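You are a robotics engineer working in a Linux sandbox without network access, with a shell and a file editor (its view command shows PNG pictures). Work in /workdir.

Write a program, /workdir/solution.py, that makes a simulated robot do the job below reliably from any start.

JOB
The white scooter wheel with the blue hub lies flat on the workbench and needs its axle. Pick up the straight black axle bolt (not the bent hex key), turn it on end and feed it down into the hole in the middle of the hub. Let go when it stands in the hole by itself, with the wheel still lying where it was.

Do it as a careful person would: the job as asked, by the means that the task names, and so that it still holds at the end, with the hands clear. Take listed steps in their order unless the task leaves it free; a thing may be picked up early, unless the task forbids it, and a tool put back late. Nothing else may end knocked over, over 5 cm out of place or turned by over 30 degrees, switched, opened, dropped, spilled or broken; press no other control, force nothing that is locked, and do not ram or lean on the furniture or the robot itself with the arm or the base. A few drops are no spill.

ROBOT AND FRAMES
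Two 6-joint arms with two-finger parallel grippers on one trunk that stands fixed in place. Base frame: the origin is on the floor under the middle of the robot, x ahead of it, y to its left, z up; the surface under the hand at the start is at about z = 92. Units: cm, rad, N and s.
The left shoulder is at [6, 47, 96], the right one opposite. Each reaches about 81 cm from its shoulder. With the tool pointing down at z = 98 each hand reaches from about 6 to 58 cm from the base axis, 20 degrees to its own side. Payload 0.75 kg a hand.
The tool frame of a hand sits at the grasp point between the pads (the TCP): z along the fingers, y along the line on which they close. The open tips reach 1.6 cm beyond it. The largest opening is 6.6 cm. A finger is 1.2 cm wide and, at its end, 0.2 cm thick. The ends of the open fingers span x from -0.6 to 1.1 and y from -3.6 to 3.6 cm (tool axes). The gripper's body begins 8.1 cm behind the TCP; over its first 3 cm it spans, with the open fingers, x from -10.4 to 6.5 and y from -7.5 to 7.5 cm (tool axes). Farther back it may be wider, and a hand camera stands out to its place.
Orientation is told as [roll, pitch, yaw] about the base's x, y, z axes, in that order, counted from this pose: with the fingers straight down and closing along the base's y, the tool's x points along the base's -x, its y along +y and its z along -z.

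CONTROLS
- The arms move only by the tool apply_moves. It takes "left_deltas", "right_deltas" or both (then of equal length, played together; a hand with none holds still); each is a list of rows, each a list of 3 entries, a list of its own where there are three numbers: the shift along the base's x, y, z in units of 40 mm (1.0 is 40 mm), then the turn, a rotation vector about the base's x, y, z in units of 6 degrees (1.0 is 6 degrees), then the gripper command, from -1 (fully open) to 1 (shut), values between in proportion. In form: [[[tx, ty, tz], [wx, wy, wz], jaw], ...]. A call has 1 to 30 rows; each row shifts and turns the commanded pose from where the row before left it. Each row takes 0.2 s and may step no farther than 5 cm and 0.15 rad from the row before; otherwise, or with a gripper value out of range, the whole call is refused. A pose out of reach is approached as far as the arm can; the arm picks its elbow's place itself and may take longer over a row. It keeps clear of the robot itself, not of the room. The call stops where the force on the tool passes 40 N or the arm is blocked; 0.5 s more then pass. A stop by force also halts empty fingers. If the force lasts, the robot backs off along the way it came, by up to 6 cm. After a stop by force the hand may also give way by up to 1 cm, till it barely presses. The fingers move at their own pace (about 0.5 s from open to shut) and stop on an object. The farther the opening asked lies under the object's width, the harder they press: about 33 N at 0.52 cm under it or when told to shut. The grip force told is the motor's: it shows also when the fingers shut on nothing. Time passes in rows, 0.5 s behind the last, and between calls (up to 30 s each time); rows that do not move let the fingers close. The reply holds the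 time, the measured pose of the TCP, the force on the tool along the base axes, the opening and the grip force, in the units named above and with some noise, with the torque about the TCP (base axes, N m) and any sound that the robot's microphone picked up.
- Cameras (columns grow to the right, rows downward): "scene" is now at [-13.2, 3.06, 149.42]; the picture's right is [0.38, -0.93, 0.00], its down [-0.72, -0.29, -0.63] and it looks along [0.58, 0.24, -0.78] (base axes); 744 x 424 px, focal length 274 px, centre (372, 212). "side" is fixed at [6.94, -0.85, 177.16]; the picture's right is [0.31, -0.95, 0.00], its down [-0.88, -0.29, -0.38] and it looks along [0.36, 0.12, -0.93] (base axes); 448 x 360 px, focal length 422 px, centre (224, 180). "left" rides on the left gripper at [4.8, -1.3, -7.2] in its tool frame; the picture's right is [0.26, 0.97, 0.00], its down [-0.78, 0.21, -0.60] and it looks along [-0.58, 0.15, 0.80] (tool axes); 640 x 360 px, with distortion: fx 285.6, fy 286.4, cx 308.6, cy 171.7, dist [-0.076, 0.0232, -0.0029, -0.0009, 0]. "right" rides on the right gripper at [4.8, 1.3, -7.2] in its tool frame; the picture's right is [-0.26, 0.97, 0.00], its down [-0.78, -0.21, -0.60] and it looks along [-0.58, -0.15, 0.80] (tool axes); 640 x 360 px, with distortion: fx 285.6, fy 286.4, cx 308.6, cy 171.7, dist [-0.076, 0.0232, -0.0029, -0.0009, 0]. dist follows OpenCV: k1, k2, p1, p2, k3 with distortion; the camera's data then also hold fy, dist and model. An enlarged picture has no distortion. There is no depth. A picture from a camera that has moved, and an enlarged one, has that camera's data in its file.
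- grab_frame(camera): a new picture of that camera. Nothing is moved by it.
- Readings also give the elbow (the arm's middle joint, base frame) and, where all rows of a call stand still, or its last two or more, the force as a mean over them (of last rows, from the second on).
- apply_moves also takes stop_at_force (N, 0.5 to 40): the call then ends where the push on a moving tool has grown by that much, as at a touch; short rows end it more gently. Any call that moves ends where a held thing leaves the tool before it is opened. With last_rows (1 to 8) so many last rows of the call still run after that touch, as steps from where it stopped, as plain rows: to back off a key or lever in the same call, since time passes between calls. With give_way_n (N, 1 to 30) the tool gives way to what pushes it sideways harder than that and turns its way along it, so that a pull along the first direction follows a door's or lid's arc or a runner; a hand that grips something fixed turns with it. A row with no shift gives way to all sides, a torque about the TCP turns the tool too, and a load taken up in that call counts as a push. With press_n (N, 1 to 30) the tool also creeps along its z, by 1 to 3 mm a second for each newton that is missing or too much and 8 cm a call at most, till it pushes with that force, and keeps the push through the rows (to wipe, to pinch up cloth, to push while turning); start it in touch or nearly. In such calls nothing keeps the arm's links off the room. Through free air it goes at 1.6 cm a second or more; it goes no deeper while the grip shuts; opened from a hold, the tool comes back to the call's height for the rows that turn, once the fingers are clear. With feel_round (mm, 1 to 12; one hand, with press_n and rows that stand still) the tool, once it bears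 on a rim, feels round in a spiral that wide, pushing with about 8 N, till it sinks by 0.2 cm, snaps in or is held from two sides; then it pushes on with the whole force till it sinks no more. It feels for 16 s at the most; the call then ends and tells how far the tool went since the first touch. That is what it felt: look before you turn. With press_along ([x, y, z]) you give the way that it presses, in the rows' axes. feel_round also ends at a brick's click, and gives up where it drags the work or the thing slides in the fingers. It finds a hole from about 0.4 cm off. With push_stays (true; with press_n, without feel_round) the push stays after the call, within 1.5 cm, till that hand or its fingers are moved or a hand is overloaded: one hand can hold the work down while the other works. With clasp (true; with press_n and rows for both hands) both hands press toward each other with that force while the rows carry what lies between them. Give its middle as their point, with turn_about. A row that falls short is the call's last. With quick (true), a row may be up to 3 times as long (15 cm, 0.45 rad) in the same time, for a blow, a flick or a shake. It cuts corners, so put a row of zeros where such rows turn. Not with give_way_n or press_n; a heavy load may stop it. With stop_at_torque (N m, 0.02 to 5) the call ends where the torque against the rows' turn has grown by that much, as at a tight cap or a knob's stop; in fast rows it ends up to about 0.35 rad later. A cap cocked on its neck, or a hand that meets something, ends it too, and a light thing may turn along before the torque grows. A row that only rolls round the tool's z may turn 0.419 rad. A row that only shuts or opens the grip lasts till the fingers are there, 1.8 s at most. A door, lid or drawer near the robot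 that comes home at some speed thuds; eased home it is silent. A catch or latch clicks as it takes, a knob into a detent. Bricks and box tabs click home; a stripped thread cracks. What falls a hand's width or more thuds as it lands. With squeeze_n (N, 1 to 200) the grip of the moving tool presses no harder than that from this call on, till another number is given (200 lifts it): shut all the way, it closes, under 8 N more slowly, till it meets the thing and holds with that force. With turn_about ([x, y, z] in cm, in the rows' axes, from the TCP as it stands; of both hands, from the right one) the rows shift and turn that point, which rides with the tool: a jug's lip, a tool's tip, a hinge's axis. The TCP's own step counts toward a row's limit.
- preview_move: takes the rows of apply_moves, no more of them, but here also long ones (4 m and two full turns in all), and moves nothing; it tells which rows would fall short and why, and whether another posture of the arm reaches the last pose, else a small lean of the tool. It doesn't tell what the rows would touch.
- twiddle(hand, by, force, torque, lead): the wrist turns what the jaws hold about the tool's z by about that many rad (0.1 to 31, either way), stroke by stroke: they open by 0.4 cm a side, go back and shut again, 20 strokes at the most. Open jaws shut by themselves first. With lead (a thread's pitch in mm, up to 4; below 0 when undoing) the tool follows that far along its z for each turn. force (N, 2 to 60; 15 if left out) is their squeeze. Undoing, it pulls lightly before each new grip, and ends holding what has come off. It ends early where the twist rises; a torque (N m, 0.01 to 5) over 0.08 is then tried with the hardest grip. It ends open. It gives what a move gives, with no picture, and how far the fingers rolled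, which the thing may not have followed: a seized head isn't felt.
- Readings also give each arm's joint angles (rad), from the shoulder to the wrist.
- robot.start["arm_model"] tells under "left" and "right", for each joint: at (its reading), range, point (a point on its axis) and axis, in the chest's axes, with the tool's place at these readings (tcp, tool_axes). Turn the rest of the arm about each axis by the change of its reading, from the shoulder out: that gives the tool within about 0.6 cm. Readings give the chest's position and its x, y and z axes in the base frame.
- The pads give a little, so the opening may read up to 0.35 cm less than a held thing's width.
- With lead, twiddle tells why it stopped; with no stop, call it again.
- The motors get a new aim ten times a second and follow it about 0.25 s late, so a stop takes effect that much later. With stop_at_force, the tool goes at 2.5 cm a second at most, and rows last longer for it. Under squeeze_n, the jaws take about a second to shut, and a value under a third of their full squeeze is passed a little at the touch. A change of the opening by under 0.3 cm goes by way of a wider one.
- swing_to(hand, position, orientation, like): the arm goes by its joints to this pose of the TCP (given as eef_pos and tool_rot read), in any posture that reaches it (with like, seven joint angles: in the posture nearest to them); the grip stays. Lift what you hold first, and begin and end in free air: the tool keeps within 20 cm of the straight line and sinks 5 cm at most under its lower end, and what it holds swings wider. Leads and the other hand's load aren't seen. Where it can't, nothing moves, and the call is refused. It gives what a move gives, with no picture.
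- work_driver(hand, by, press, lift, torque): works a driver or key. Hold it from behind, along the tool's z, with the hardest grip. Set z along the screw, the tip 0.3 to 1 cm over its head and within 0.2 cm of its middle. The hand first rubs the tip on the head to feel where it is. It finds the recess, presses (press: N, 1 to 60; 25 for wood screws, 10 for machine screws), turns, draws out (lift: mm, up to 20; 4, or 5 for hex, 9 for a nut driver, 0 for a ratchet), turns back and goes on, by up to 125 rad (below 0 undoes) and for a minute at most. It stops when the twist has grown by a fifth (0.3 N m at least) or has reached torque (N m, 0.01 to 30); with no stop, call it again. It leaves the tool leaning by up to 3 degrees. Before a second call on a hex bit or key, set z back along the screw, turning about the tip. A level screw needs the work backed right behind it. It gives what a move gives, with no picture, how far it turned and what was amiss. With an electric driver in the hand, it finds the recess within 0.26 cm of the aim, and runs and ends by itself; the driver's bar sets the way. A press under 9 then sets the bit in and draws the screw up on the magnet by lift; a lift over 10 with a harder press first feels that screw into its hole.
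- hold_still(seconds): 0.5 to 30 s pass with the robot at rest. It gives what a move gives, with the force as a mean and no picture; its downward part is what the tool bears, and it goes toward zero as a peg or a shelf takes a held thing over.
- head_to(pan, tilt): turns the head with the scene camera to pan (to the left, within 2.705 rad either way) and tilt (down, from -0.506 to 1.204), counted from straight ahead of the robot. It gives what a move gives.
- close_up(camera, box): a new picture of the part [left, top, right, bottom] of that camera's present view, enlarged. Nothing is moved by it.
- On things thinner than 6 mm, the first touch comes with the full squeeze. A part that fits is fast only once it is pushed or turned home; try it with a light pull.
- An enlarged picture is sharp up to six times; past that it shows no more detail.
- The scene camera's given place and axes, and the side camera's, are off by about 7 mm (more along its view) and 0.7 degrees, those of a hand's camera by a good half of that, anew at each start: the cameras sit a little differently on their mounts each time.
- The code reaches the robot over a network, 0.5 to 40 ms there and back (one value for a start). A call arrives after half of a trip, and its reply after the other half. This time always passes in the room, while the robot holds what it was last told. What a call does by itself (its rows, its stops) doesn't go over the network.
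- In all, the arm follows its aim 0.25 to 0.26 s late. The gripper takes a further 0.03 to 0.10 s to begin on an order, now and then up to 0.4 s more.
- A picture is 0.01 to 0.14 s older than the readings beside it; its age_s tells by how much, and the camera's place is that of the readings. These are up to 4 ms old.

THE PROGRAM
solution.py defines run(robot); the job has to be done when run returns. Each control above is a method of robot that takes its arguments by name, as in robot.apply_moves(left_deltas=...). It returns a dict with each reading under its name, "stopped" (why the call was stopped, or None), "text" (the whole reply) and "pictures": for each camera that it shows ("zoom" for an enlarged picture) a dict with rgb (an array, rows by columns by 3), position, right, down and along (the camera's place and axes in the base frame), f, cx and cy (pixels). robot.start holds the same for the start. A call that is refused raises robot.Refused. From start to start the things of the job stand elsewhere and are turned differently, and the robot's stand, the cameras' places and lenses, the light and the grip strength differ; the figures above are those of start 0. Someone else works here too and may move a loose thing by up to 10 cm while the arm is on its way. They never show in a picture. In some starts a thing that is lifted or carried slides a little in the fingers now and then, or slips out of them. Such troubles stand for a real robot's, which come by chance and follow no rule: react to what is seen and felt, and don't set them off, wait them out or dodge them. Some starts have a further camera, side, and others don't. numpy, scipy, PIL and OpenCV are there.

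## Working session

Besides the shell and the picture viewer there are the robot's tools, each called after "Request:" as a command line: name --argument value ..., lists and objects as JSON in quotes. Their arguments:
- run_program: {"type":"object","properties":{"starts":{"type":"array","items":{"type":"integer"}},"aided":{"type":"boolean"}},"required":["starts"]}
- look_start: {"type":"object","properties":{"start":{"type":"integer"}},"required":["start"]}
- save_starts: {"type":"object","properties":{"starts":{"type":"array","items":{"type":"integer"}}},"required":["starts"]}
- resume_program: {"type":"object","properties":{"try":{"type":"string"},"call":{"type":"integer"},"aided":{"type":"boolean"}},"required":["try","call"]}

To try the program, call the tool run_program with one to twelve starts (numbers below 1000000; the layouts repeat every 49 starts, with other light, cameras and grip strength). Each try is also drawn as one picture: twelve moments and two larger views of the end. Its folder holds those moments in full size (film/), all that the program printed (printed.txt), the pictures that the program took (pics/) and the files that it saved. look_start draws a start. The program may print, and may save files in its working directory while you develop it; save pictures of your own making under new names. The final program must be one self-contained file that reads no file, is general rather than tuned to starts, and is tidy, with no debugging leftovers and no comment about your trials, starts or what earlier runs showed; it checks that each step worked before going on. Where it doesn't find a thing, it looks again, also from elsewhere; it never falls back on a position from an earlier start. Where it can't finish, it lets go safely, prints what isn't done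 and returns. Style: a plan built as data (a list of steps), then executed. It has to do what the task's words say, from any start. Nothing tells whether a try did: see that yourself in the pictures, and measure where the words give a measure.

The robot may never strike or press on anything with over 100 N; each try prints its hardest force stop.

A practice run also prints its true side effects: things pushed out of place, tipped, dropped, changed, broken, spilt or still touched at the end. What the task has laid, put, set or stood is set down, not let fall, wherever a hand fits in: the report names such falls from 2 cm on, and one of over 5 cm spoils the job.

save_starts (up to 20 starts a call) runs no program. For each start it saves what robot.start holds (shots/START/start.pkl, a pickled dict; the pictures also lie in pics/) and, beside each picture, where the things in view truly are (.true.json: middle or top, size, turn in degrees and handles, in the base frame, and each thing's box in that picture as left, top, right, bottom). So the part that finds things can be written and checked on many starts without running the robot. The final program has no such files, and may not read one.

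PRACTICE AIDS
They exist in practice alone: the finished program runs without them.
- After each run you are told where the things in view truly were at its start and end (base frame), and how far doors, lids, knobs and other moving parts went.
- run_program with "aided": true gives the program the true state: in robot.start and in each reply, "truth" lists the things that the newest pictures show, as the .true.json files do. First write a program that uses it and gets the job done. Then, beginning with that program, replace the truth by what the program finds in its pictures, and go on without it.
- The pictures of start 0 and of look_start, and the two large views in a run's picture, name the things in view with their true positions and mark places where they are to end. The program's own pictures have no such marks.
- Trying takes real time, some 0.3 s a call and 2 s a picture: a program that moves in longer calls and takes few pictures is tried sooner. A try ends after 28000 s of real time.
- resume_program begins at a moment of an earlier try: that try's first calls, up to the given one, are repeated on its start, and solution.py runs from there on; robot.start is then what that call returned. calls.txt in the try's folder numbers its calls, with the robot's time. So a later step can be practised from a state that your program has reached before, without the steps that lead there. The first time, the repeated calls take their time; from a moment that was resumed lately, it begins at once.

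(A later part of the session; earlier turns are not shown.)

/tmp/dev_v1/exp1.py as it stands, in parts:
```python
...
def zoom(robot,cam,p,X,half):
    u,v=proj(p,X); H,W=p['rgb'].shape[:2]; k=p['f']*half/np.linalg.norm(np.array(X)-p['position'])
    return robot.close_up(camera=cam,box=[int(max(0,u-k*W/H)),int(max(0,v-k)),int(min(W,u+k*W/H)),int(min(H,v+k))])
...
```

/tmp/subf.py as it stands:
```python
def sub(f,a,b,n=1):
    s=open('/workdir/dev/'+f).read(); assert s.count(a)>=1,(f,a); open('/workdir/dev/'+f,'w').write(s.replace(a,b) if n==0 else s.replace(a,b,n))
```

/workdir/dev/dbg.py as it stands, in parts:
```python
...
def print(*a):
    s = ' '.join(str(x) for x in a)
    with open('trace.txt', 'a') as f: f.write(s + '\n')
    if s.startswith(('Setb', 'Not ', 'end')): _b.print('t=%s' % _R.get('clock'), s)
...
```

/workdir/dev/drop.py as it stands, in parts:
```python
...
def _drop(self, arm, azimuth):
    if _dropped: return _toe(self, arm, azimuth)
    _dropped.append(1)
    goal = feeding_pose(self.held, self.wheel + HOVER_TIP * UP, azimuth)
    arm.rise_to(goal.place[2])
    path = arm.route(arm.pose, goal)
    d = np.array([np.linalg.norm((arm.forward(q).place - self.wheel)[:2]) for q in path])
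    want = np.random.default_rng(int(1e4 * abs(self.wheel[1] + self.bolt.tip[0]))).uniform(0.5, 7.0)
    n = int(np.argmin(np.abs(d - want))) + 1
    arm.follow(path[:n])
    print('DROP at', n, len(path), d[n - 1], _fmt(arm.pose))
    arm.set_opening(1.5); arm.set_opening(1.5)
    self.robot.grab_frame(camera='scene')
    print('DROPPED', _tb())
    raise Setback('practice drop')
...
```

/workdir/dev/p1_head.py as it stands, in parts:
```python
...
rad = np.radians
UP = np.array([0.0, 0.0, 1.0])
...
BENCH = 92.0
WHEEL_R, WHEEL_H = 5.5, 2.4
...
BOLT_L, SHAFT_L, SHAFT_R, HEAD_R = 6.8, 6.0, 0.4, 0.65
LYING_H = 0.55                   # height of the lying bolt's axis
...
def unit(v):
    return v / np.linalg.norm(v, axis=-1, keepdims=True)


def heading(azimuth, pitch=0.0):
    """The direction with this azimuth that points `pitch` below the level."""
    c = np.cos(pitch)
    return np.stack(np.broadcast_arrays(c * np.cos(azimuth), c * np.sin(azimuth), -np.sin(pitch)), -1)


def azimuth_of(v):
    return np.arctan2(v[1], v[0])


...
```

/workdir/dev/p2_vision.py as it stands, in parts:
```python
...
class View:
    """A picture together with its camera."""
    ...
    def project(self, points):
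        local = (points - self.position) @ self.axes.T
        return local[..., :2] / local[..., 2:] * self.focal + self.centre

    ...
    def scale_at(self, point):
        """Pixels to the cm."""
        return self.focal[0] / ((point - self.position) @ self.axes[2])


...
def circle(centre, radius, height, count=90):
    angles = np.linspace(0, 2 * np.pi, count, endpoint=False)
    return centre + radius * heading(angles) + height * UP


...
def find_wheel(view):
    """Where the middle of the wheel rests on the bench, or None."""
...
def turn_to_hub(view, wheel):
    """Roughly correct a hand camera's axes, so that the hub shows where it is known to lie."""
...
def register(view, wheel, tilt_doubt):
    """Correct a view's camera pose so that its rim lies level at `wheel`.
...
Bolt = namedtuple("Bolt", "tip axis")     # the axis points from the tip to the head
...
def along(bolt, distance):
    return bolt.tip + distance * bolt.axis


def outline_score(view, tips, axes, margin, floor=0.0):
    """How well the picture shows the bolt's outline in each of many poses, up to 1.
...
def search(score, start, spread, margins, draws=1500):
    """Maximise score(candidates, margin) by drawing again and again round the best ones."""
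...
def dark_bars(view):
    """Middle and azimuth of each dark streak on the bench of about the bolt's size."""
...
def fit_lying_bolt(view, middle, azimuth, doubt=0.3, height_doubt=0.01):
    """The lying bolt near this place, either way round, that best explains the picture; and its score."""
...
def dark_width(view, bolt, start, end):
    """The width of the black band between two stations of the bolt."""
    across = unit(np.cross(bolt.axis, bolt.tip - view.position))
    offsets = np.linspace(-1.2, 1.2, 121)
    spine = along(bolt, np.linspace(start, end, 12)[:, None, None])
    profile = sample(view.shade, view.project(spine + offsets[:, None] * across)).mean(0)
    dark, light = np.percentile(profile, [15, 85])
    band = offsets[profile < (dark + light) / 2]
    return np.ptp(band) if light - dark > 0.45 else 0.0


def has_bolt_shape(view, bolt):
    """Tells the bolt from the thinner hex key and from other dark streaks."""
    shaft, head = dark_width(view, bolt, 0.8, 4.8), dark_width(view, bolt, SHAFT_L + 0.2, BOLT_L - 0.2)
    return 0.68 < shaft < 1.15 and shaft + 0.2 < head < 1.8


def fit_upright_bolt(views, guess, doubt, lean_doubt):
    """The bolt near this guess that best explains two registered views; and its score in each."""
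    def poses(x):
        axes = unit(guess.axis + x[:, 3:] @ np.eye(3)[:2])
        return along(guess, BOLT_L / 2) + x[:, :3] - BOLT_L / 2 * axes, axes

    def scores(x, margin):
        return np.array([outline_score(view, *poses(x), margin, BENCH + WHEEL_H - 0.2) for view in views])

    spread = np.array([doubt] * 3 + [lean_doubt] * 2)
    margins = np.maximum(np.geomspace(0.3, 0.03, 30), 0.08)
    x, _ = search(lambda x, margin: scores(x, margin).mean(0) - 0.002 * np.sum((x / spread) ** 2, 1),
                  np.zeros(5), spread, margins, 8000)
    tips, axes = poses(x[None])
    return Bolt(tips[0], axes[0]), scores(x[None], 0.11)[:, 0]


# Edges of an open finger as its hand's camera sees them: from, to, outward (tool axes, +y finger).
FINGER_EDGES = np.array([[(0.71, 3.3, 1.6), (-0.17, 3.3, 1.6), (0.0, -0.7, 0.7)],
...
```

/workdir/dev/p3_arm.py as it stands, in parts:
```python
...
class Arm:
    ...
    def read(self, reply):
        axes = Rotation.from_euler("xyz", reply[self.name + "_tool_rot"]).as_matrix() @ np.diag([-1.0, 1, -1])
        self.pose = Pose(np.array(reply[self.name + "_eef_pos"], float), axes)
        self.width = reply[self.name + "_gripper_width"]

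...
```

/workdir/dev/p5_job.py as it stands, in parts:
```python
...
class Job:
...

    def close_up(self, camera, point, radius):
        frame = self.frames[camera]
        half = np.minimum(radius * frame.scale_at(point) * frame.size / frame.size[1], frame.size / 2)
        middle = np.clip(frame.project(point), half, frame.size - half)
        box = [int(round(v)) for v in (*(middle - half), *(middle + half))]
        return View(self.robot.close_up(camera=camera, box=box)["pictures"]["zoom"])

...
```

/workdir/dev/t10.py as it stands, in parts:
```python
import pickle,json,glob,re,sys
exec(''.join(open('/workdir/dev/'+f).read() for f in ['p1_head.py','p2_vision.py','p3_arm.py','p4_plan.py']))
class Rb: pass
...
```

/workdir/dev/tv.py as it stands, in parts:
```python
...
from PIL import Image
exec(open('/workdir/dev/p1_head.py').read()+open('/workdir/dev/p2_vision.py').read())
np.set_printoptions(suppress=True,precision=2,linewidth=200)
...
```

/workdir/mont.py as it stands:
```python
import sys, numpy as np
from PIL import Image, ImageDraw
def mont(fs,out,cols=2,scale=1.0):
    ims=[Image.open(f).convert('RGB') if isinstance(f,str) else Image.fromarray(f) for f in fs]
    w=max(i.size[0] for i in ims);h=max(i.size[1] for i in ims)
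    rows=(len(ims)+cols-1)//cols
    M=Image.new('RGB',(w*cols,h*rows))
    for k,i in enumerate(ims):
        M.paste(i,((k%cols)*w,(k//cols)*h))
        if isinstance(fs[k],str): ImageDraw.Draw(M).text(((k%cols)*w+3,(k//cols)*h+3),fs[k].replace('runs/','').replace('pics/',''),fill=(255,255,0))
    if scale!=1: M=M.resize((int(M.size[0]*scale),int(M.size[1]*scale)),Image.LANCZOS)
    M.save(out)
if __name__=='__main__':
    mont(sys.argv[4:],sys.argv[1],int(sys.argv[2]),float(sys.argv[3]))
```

View /tmp/m2.png

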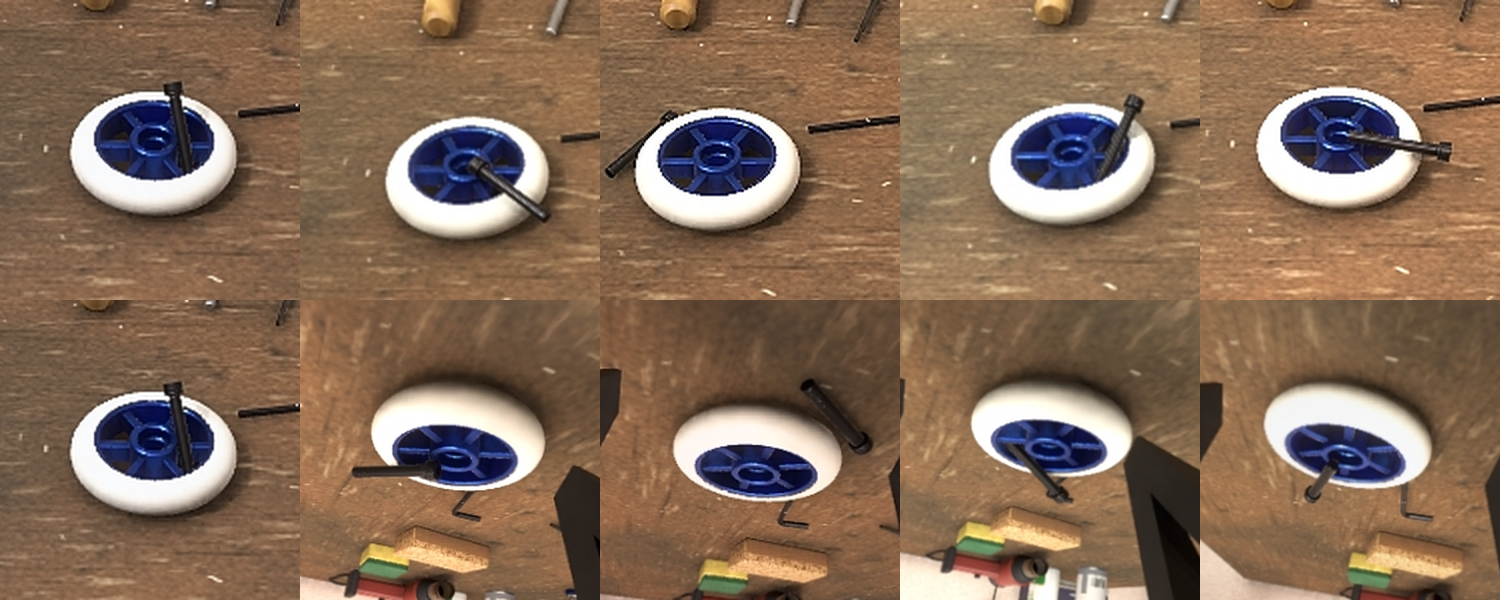

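```bash
cd /workdir; cat > dev/t11.py <<'EOF'
import glob,re,numpy as np
T=[];F=[]
for f in sorted(glob.glob('/workdir/runs/01[3-9]_*/trace.txt')+glob.glob('/workdir/runs/02*/trace.txt')):
    L=open(f).read().split('\n')
    for i,l in enumerate(L[:-2]):
        if 'fit_lying_bolt' in l and 'dark_width' in L[i+1]:
            m=re.search(r'mid \[(.*?)\].*\) ([\d.]+) \| true \(\(\[(.*?)\].*\), \[(.*?)\]',l)
            if not m: continue
            mid=np.array(m[1].split(),float); tr=np.array(m[3].split(','),float); wh=np.array(m[4].split(','),float)
            w=[float(re.search(r'-> ([\d.]+)',L[i+k])[1]) for k in(1,2)]
            (T if np.linalg.norm(mid-tr)<3 else F).append((float(m[2]),*w,np.linalg.norm((mid-wh)[:2]),*mid[:2],f.split('/')[3],l.split()[0]))
A=np.array([t[:4] for t in T]); print(len(T)); print(np.percentile(A,[0,1,5,50,95,100],axis=0).round(2))
for t in sorted(T)[:6]: print('T',np.round(t[:6],2),t[6:])
for t in sorted(F,reverse=True):
    if 0.6<t[1]<1.25 and t[1]+0.1<t[2]<1.9: print('F',np.round(t[:6],2),t[6:])
print(len(F), max(F))
EOF
python3 dev/t11.py
```

```text
197
[[ 0.46  0.72  1.14  7.62]
 [ 0.53  0.72  1.14  9.4 ]
 [ 0.59  0.76  1.16 12.66]
 [ 0.78  0.9   1.24 19.75]
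 [ 0.86  1.02  1.46 26.97]
 [ 0.88  1.1   1.74 37.66]]
T [  0.46   1.08   1.32  12.67  51.81 -10.26] ('013_start53', '9')
T [  0.52   1.1    1.54  13.11  51.36 -10.59] ('013_start53', '6')
T [ 0.53  1.04  1.4  15.81 42.22  2.7 ] ('018_start105', '6')
T [  0.54   1.08   1.34  27.13  46.21 -29.86] ('013_start60', '11')
T [  0.54   1.1    1.52  13.01  50.89 -10.34] ('017_start102', '6')
T [  0.57   1.02   1.38  35.14  38.76 -36.29] ('018_start104', '18')
F [  0.76   0.92   1.38  28.94  50.46 -26.58] ('015_start68', '40')
F [ 0.75  0.84  1.24 15.01 69.31 16.54] ('018_start105', '62')
F [  0.73   0.94   1.38  29.03  50.15 -26.62] ('015_start68', '15')
F [  0.65   1.     1.44  27.07  43.7  -22.6 ] ('016_start68', '6')
F [  0.65   1.     1.44  27.07  43.7  -22.6 ] ('015_start68', '6')
F [  0.63   0.7    1.34  78.51  68.04 -79.41] ('018_start104', '61')
F [ 0.56  0.84  1.26 27.61 33.67 -5.26] ('017_start115', '303')
F [ 0.53  0.82  1.52 10.23 45.2   2.97] ('018_start106', '65')
F [ 0.53  0.8   1.3  23.01 38.95 -3.18] ('017_start115', '255')
F [ 0.52  0.8   1.3  24.97 35.21 -3.12] ('017_start115', '202')
F [  0.5    0.7    1.66  74.92  57.77 -67.52] ('018_start110', '85')
F [ 0.49  0.78  1.32 22.52 36.38 -0.93] ('017_start115', '144')
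F [ 0.48  0.84  1.38 21.14 43.77 -3.2 ] ('017_start115', '228')
F [ 0.47  0.84  1.4  23.44 35.89 -1.72] ('017_start115', '279')
F [ 0.43  0.82  1.42 21.68 36.24  0.25] ('018_start111', '85')
F [ 0.43  0.78  1.38 21.32 40.19 -1.93] ('018_start111', '114')
58 (0.76, 0.92, 1.38, np.float64(28.938348259705492), np.float64(50.46), np.float64(-26.58), '015_start68', '40')
```

```bash
cd /workdir; grep -E "^    (6|15|40) fit" runs/015_start68/trace.txt | cut -c1-200; grep -E "^ +(14[2-4]|20[0-2]|30[1-3]) (fit|dark)" runs/017_start115/trace.txt | cut -c1-200; python3 - <<'EOF'
import json,numpy as np,glob
from PIL import Image
exec(''.join(open('/workdir/dev/'+f).read() for f in ['p1_head.py','p2_vision.py']))
def load(f):
    d=json.load(open(f.replace('.png','.json'))); d['rgb']=np.array(Image.open(f).convert('RGB')); return View(d)
def pic(run,call):
    # the picture taken by that call
    L=[l.split() for l in open(f'runs/{run}/calls.txt')]
    fs=sorted(glob.glob(f'runs/{run}/pics/*.png'),key=lambda f:int(f.split('/')[-1][:3]))[0:]
    fs=[f for f in fs if not f.split('/')[-1].startswith('000')]
    k=sum(1 for l in L if l[3] in('grab_frame','close_up') and int(l[0])<=call)
    return fs[k-1] if k-1<len(fs) else None
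for r,c in [('017_start115',144),('018_start106',65),('018_start111',85),('018_start104',61),('018_start110',85)]: print(r,pic(r,c))
EOF
```

```text
    6 fit_lying_bolt  -> B(mid [ 43.7  -22.6   92.55] tip [ 44.55 -25.89  92.43] az -75.6 lean 88.0) 0.65 | true (([47.4, -23.3, 92.6], -75.0, 1), [55.0, 2.0, 93.2])
    15 fit_lying_bolt  -> B(mid [ 50.15 -26.62  92.55] tip [ 50.87 -29.94  92.43] az -77.8 lean 88.0) 0.73 | true (([54.3, -27.5, 92.5], -77.0, 30), [55.0, 2.0, 93.2])
    40 fit_lying_bolt  -> B(mid [ 50.46 -26.58  92.55] tip [ 51.03 -29.93  92.43] az -80.3 lean 88.0) 0.76 | true (([54.6, -27.4, 92.5], -80.0, 30), [55.0, 2.0, 93.2])
    144 fit_lying_bolt  -> B(mid [36.33 -1.22 92.55] tip [37.01  2.11 92.43] az 78.5 lean 88.0) 0.50 | true (([19.0, 10.7, 5.1], 147.0, 30), [50.0, 17.0, 93.2])
    144 fit_lying_bolt  -> B(mid [36.38 -0.93 92.55] tip [37.06  2.4  92.43] az 78.5 lean 88.0) 0.49 | true (([19.0, 10.7, 5.1], 147.0, 30), [50.0, 17.0, 93.2])
    144 dark_width  -> 0.78 | true 
    144 dark_width  -> 1.32 | true 
    202 fit_lying_bolt  -> B(mid [35.21 -3.13 92.55] tip [35.85  0.21 92.43] az 79.2 lean 88.0) 0.53 | true (([19.0, 10.7, 5.1], 147.0, 30), [50.0, 17.0, 93.2])
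    202 fit_lying_bolt  -> B(mid [35.21 -3.12 92.55] tip [35.85  0.21 92.43] az 79.2 lean 88.0) 0.52 | true (([19.0, 10.7, 5.1], 147.0, 30), [50.0, 17.0, 93.2])
    202 dark_width  -> 0.80 | true 
    202 dark_width  -> 1.30 | true 
    303 fit_lying_bolt  -> B(mid [33.67 -5.26 92.55] tip [34.35 -1.93 92.43] az 78.5 lean 88.0) 0.56 | true (([19.0, 10.7, 5.1], 147.0, 30), [50.0, 17.0, 93.2])
    303 fit_lying_bolt  -> B(mid [33.67 -5.26 92.55] tip [34.35 -1.93 92.43] az 78.5 lean 88.0) 0.56 | true (([19.0, 10.7, 5.1], 147.0, 30), [50.0, 17.0, 93.2])
    303 dark_width  -> 0.84 | true 
    303 dark_width  -> 1.26 | true 
017_start115 runs/017_start115/pics/164_left.png
018_start106 runs/018_start106/pics/076_left.png
018_start111 runs/018_start111/pics/097_left.png
018_start104 runs/018_start104/pics/069_zoom.png
018_start110 runs/018_start110/pics/097_zoom.png
```

```bash
cd /workdir; python3 mont.py /tmp/m3.png 2 1.0 runs/017_start115/pics/164_left.png runs/018_start111/pics/097_left.png runs/018_start104/pics/069_zoom.png runs/018_start110/pics/097_zoom.png
```

```text
(no output)
```

View /tmp/m3.png

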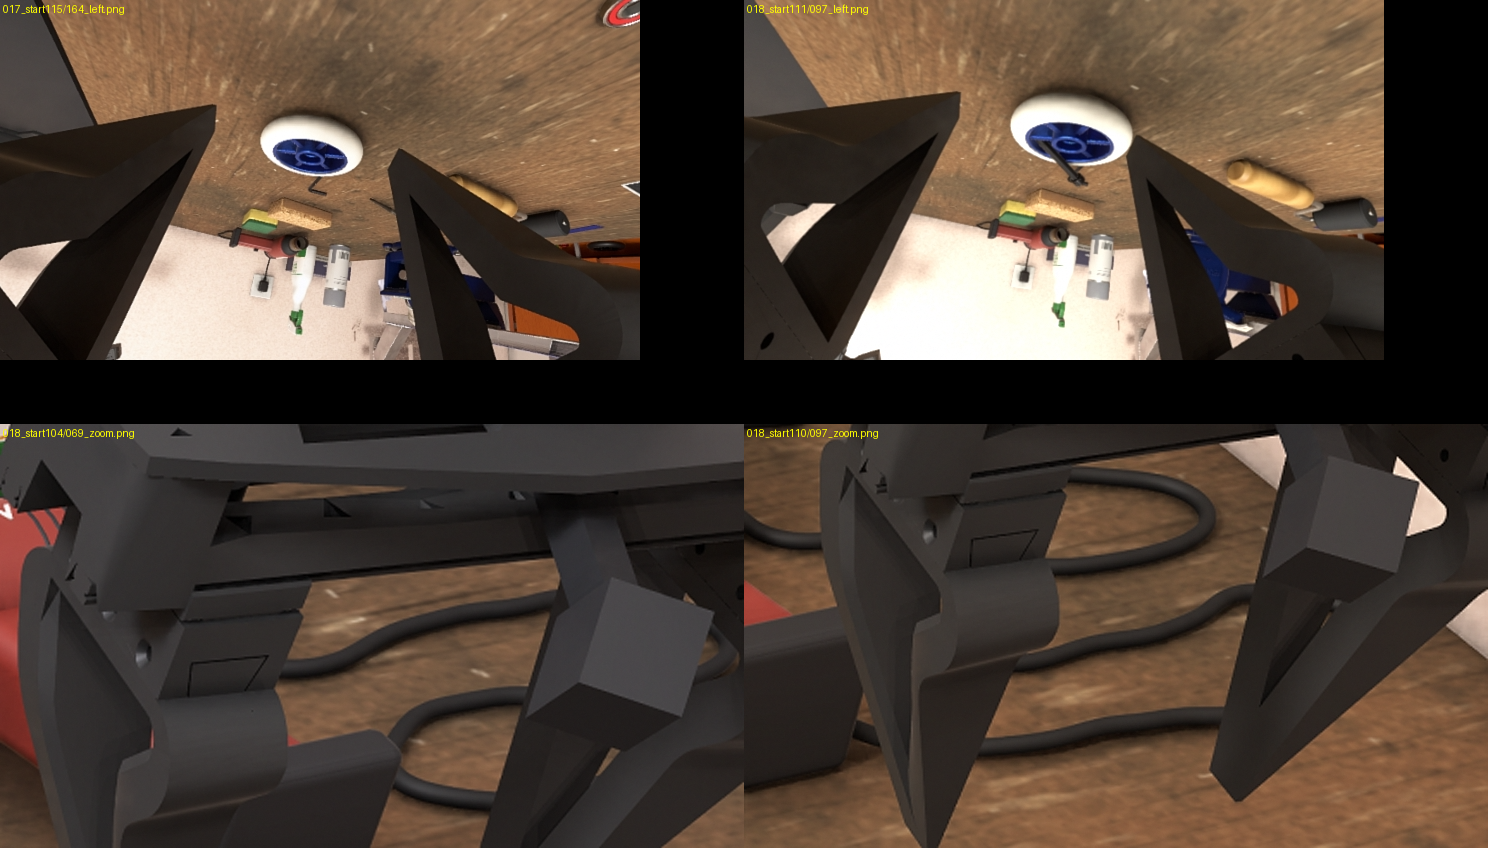

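```bash
cd /workdir; cat > dev/t12.py <<'EOF'
import json,numpy as np,glob,sys
from PIL import Image
exec(''.join(open('/workdir/dev/'+f).read() for f in ['p1_head.py','p2_vision.py']))
def load(f):
    d=json.load(open(f.replace('.png','.json'))); d['rgb']=np.array(Image.open(f).convert('RGB')); return View(d)
out=[]
for f,w in [('017_start115/pics/164_left',(49.52,16.51)),('018_start111/pics/097_left',(50,17)),('018_start106/pics/076_left',(50,12)),('018_start110/pics/061_left',(50,7))]:
    fs=sorted(glob.glob('runs/'+f.split('/')[0]+'/pics/*_right.png')); n=int(f.split('/')[-1][:3]); g=[x for x in fs if int(x.split('/')[-1][:3])>n][0]
    row=[]
    for ff in ('runs/'+f+'.png',g):
        v=load(ff); wheel=np.array([*w,92.]); turn_to_hub(v,wheel); register(v,wheel,rad(6))
        im=v.rgb.astype(np.uint8).copy()
        for bar in dark_bars(v):
            b,s=fit_lying_bolt(v,*bar); p=v.project(np.array([b.tip,along(b,6.8)])).astype(int)
            cv2.line(im,tuple(p[0]),tuple(p[1]),(0,255,0) if s>0.42 and has_bolt_shape(v,b) else (255,0,0),1); cv2.putText(im,'%.2f'%s,tuple(p[0]),0,0.4,(255,255,0))
        row.append(im)
    out.append(np.hstack(row))
Image.fromarray(np.vstack(out)).save('/tmp/m3.png')
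EOF
python3 dev/t12.py
```

```text
(no output)
```

View /tmp/m3.png

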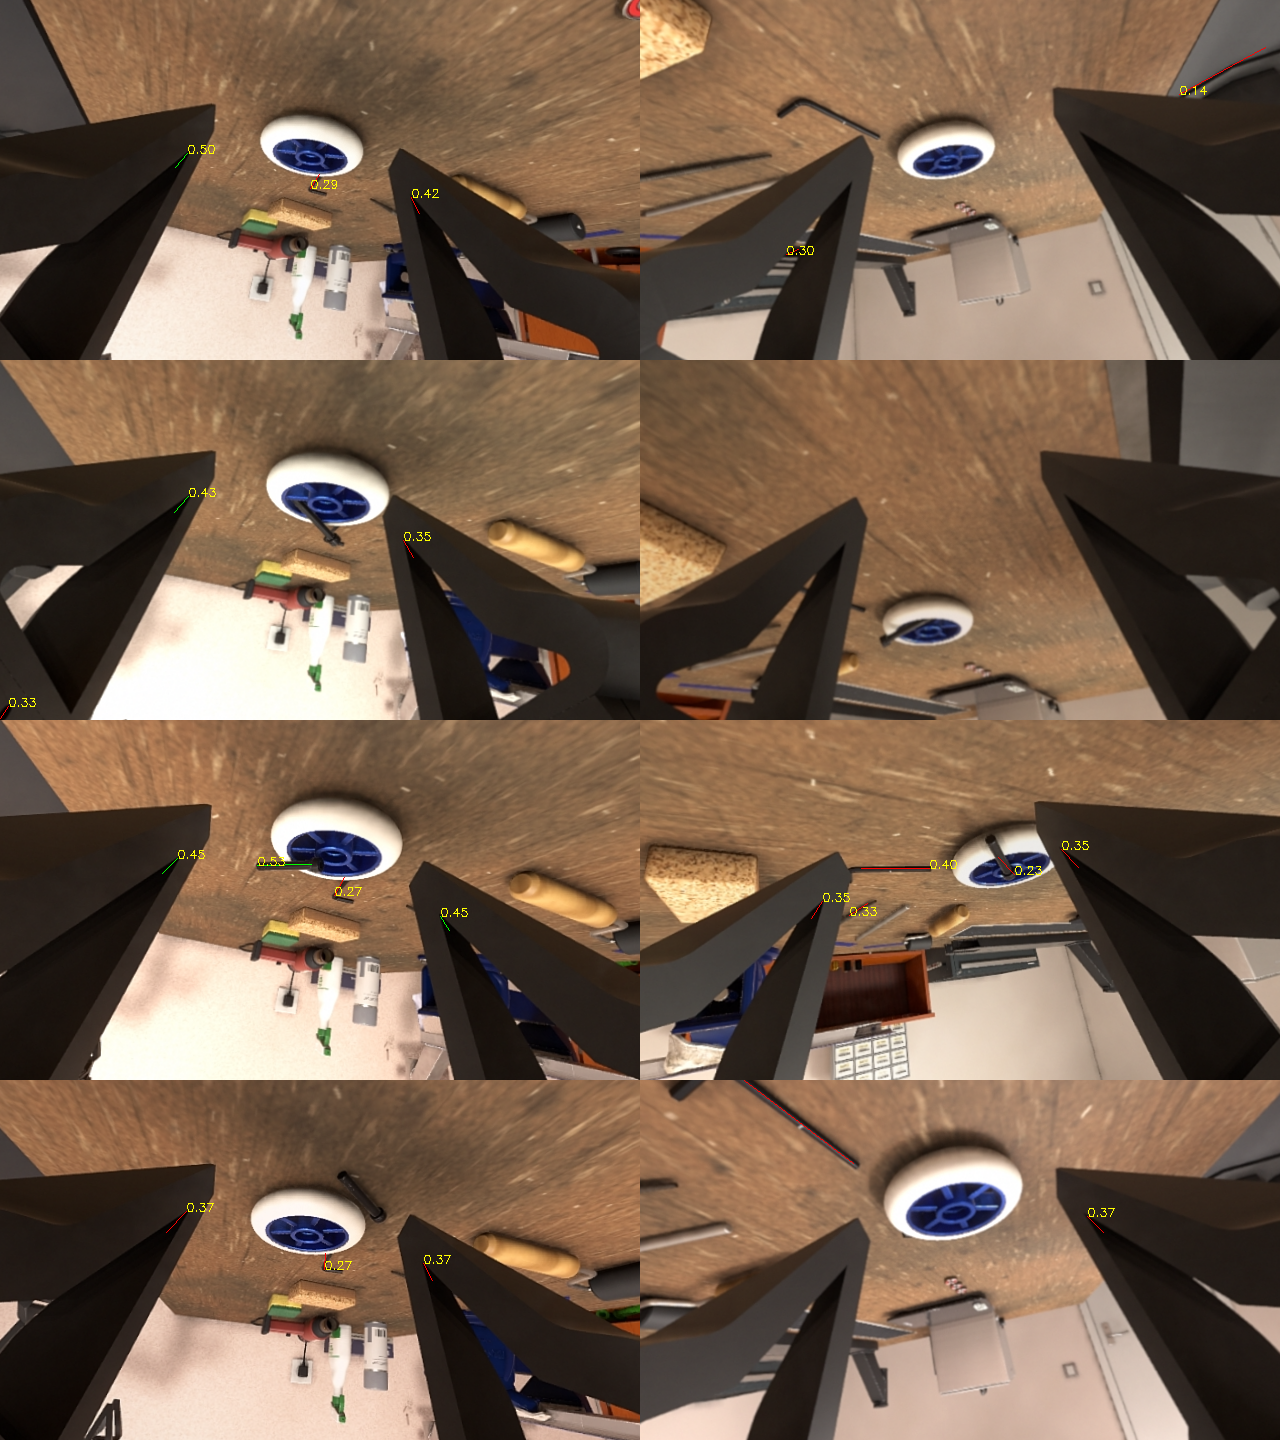

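```bash
cd /workdir; cat > /tmp/pd.py <<'EOF'
import sys; sys.path.insert(0,'/tmp')
from subf import sub
sub('p2_vision.py', '''    return np.ptp(band) if light - dark > 0.45 else 0.0
''', '''    return np.ptp(band) if light > max(dark + 0.45, np.percentile(view.shade, 75) - 0.9) else 0.0
''')
sub('p2_vision.py', '''    """The width of the black band between two stations of the bolt."""''', '''    """The width of the black band between two stations of the bolt; 0 unless it lies on a light ground."""''')
sub('p2_vision.py', '''def fit_upright_bolt(''', '''def find_fallen_bolt(views, wheel):
    """The bolt if two registered views show it lying on the wheel or against it, else None."""
    def poses(x):
        on_top = np.hypot(x[:, 0], x[:, 1]) < WHEEL_R - 0.3
        centres = wheel + np.column_stack([x[:, :2], LYING_H + on_top * (WHEEL_H - 0.2)])
        axes = heading(x[:, 2], -0.035)
        return centres - BOLT_L / 2 * axes, axes

    def score(x, margin):
        return np.mean([outline_score(view, *poses(x), margin) for view in views], 0)

    margins = np.geomspace(0.3, 0.11, 16)
    rough, _ = search(score, np.zeros(3), [4.5, 4.5, 3.0], margins, 60000)
    x, value = max((search(score, rough + [0, 0, flip], [0.4, 0.4, 0.1], margins) for flip in (0, np.pi)),
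                   key=lambda result: result[1])
    tips, axes = poses(x[None])
    print('fallen', value, [outline_score(view, tips, axes, 0.11).round(2) for view in views])
    return Bolt(tips[0], axes[0]) if value > 0.0 else None


def fit_upright_bolt(''')
EOF
python3 /tmp/pd.py; cat > dev/t13.py <<'EOF'
import json,numpy as np,glob,sys,time
from PIL import Image
np.set_printoptions(suppress=True,precision=2)
exec(''.join(open('/workdir/dev/'+f).read() for f in ['p1_head.py','p2_vision.py']))
def load(f):
    d=json.load(open(f.replace('.png','.json'))); d['rgb']=np.array(Image.open(f).convert('RGB')); return View(d)
out=[]
for r,a,b in [('018_start106','055_zoom','076_left'),('018_start110','038_zoom','061_left'),('018_start110','073_zoom','074_zoom'),('018_start111','080_zoom','097_left'),('018_start112','099_zoom','118_left'),('018_start112','128_zoom','129_zoom'),('017_start115','005_zoom','164_left')]:
    try: h,v=[load(f'runs/{r}/pics/{n}.png') for n in (a,b)]
    except FileNotFoundError: h=load(sorted(glob.glob(f'runs/{r}/pics/*zoom.png'))[0]); v=load(f'runs/{r}/pics/{b}.png')
    wheel=find_wheel(h); register(h,wheel,rad(.7)); turn_to_hub(v,wheel); register(v,wheel,rad(6))
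    t=time.time(); bolt=find_fallen_bolt((h,v),wheel); print(r,along(bolt,3.4)-wheel,np.degrees(azimuth_of(-bolt.axis)).round(),[(dark_width(x,bolt,.8,4.8).__round__(2),dark_width(x,bolt,6.2,6.6).__round__(2)) for x in(h,v)],time.time()-t)
    row=[]
    for x in (h,v):
        im=x.rgb.astype(np.uint8).copy(); p=x.project(np.array([bolt.tip,along(bolt,6.8)])).astype(int); cv2.line(im,tuple(p[0]),tuple(p[1]),(0,255,0),1); cv2.circle(im,tuple(p[1]),2,(255,0,0))
        P=wheel+2*UP; c=x.project(P); rr=10*x.scale_at(P)
        row.append(np.array(Image.fromarray(im).crop([int(q) for q in (c[0]-rr,c[1]-rr,c[0]+rr,c[1]+rr)]).resize((220,220),Image.LANCZOS)))
    out.append(np.vstack(row))
Image.fromarray(np.hstack(out)).save('/tmp/m3.png')
EOF
python3 dev/t13.py
```

```text
fallen 0.40482658 [array([0.21], dtype=float32), array([0.6], dtype=float32)]
018_start106 [-3.35 -2.9   2.75] -140.0 [(np.float64(1.06), np.float64(1.2)), (np.float64(0.76), np.float64(1.22))] 3.2771565914154053
fallen 0.36787924 [array([0.28], dtype=float32), array([0.46], dtype=float32)]
018_start110 [2.98 5.64 0.55] 145.0 [(np.float64(0.88), np.float64(0.62)), (np.float64(0.9), np.float64(1.14))] 3.151909589767456
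fallen 0.31782246 [array([0.52], dtype=float32), array([0.12], dtype=float32)]
018_start110 [ 5.33 -9.3   0.55] 99.0 [(np.float64(0.54), np.float64(0.54)), (np.float64(1.46), 0.0)] 3.40873384475708
fallen 0.28026202 [array([0.03], dtype=float32), array([0.53], dtype=float32)]
018_start111 [ 1.99 -4.26  2.75] 136.0 [(0.0, 0.0), (np.float64(0.9), np.float64(1.2))] 3.1607494354248047
fallen 0.3264361 [array([0.42], dtype=float32), array([0.23], dtype=float32)]
018_start112 [-1.44 -3.84  2.75] 75.0 [(np.float64(1.14), np.float64(1.24)), (np.float64(0.96), np.float64(1.04))] 3.315211534500122
fallen 0.42892778 [array([0.64], dtype=float32), array([0.22], dtype=float32)]
018_start112 [-1.55 -3.72  2.75] 75.0 [(np.float64(0.88), np.float64(1.2)), (np.float64(0.9), np.float64(1.1))] 3.165501117706299
fallen 0.27054062 [array([0.34], dtype=float32), array([0.2], dtype=float32)]
017_start115 [ 5.07 -9.78  0.55] -78.0 [(np.float64(0.6), np.float64(0.64)), (np.float64(0.62), 0.0)] 3.2516443729400635
```

View /tmp/m3.png

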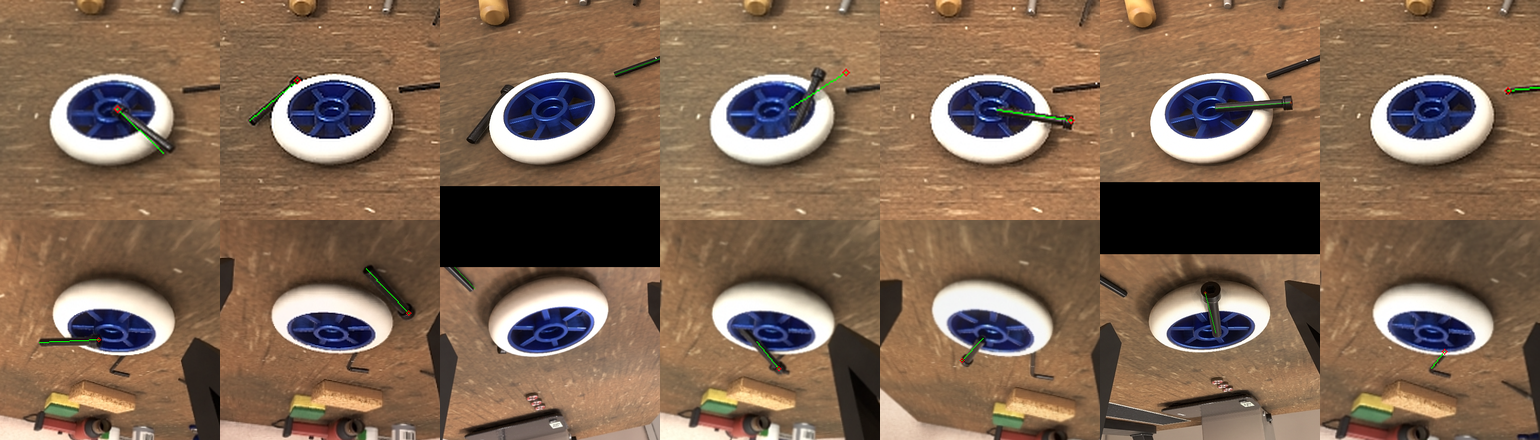

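```bash
cd /workdir; cat > /tmp/pe.py <<'EOF'
import sys,re; sys.path.insert(0,'/tmp')
from subf import sub
s=open('/workdir/dev/p2_vision.py').read()
a=s.index('def find_fallen_bolt('); b=s.index('def fit_upright_bolt(')
s=s[:a]+s[b:]
a=s.index('# Edges of an open finger')
s=s[:a]+'''def find_fallen_bolt(views, wheel):
    """The bolt if two registered views show it lying on the wheel or against it, else None."""
    def poses(x):
        on_top = np.hypot(x[:, 0], x[:, 1]) < WHEEL_R - 0.3
        centres = wheel + np.column_stack([np.clip(x[:, :2], -7.5, 7.5), LYING_H + on_top * (WHEEL_H - 0.2)])
        return centres - BOLT_L / 2 * heading(x[:, 2]), heading(x[:, 2])

    fits = []
    for view in views:
        x, _ = search(lambda x, margin: outline_score(view, *poses(x), margin),
                      np.zeros(3), [4.0, 4.0, 3.0], np.geomspace(0.3, 0.11, 12), 50000)
        fits += [fit_bolt(views, Bolt(tip, axis), 0.7, 0.25) for tip, axis in zip(*poses(x + [[0, 0, 0], [0, 0, np.pi]]))]
    bolt, values = max(fits, key=lambda fit: fit[1].sum())
    print('fallen', values, [f[1].mean().round(2) for f in fits])
    return bolt


'''+s[a:]
open('/workdir/dev/p2_vision.py','w').write(s)
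sub('p2_vision.py','def fit_upright_bolt(views, guess, doubt, lean_doubt):','def fit_bolt(views, guess, doubt, lean_doubt, floor=0.0):')
sub('p2_vision.py','''    def poses(x):
        axes = unit(guess.axis + x[:, 3:] @ np.eye(3)[:2])
''','''    across = np.linalg.svd(guess.axis[None])[2][1:]

    def poses(x):
        axes = unit(guess.axis + x[:, 3:] @ across)
''')
sub('p2_vision.py','margin, BENCH + WHEEL_H - 0.2) for view','margin, floor) for view')
EOF
python3 /tmp/pe.py; sed -i "s#np.degrees(azimuth_of(-bolt.axis)).round(),#np.degrees(azimuth_of(-bolt.axis)).round(),'slope',np.degrees(np.arcsin(bolt.axis[2])).round(),#; s#.__round__(2)#.__float__().__round__(2)#g" dev/t13.py; python3 dev/t13.py
```

```text
fallen [0.44 0.55] [np.float32(0.5), np.float32(0.41), np.float32(0.5), np.float32(0.41)]
018_start106 [-2.91 -3.27  2.45] -128.0 slope 9.0 [(1.04, 1.18), (0.88, 1.22)] 6.025899648666382
fallen [0.31 0.5 ] [np.float32(0.21), np.float32(0.24), np.float32(0.41), np.float32(0.33)]
018_start110 [3.03 5.54 0.41] 144.0 slope 1.0 [(0.94, 1.9), (0.9, 1.2)] 5.8533806800842285
fallen [0.44 0.5 ] [np.float32(0.47), np.float32(0.43), np.float32(0.23), np.float32(0.22)]
018_start110 [ 5.27 -9.06  0.45] -111.0 slope -26.0 [(0.56, 0.6), (0.82, 0.88)] 7.37681770324707
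fallen [0.42 0.56] [np.float32(0.49), np.float32(0.44), np.float32(0.49), np.float32(0.44)]
018_start111 [ 0.68 -3.22  2.66] 160.0 slope 18.0 [(1.08, 1.08), (0.82, 1.1)] 6.599721908569336
fallen [0.44 0.36] [np.float32(0.4), np.float32(0.35), np.float32(0.4), np.float32(0.36)]
018_start112 [-1.14 -3.86  2.4 ] 77.0 slope 1.0 [(1.12, 1.22), (0.98, 1.18)] 6.475279808044434
fallen [0.72 0.57] [np.float32(0.64), np.float32(0.48), np.float32(0.64), np.float32(0.48)]
018_start112 [-1.76 -3.78  2.99] 73.0 slope 3.0 [(0.86, 1.18), (0.86, 1.02)] 6.53666615486145
fallen [0.26 0.31] [np.float32(0.28), np.float32(0.28), np.float32(0.19), np.float32(0.17)]
017_start115 [ 5.21 -9.4   0.21] 113.0 slope -20.0 [(0.74, 0.62), (0.8, 0.86)] 7.297139883041382
```

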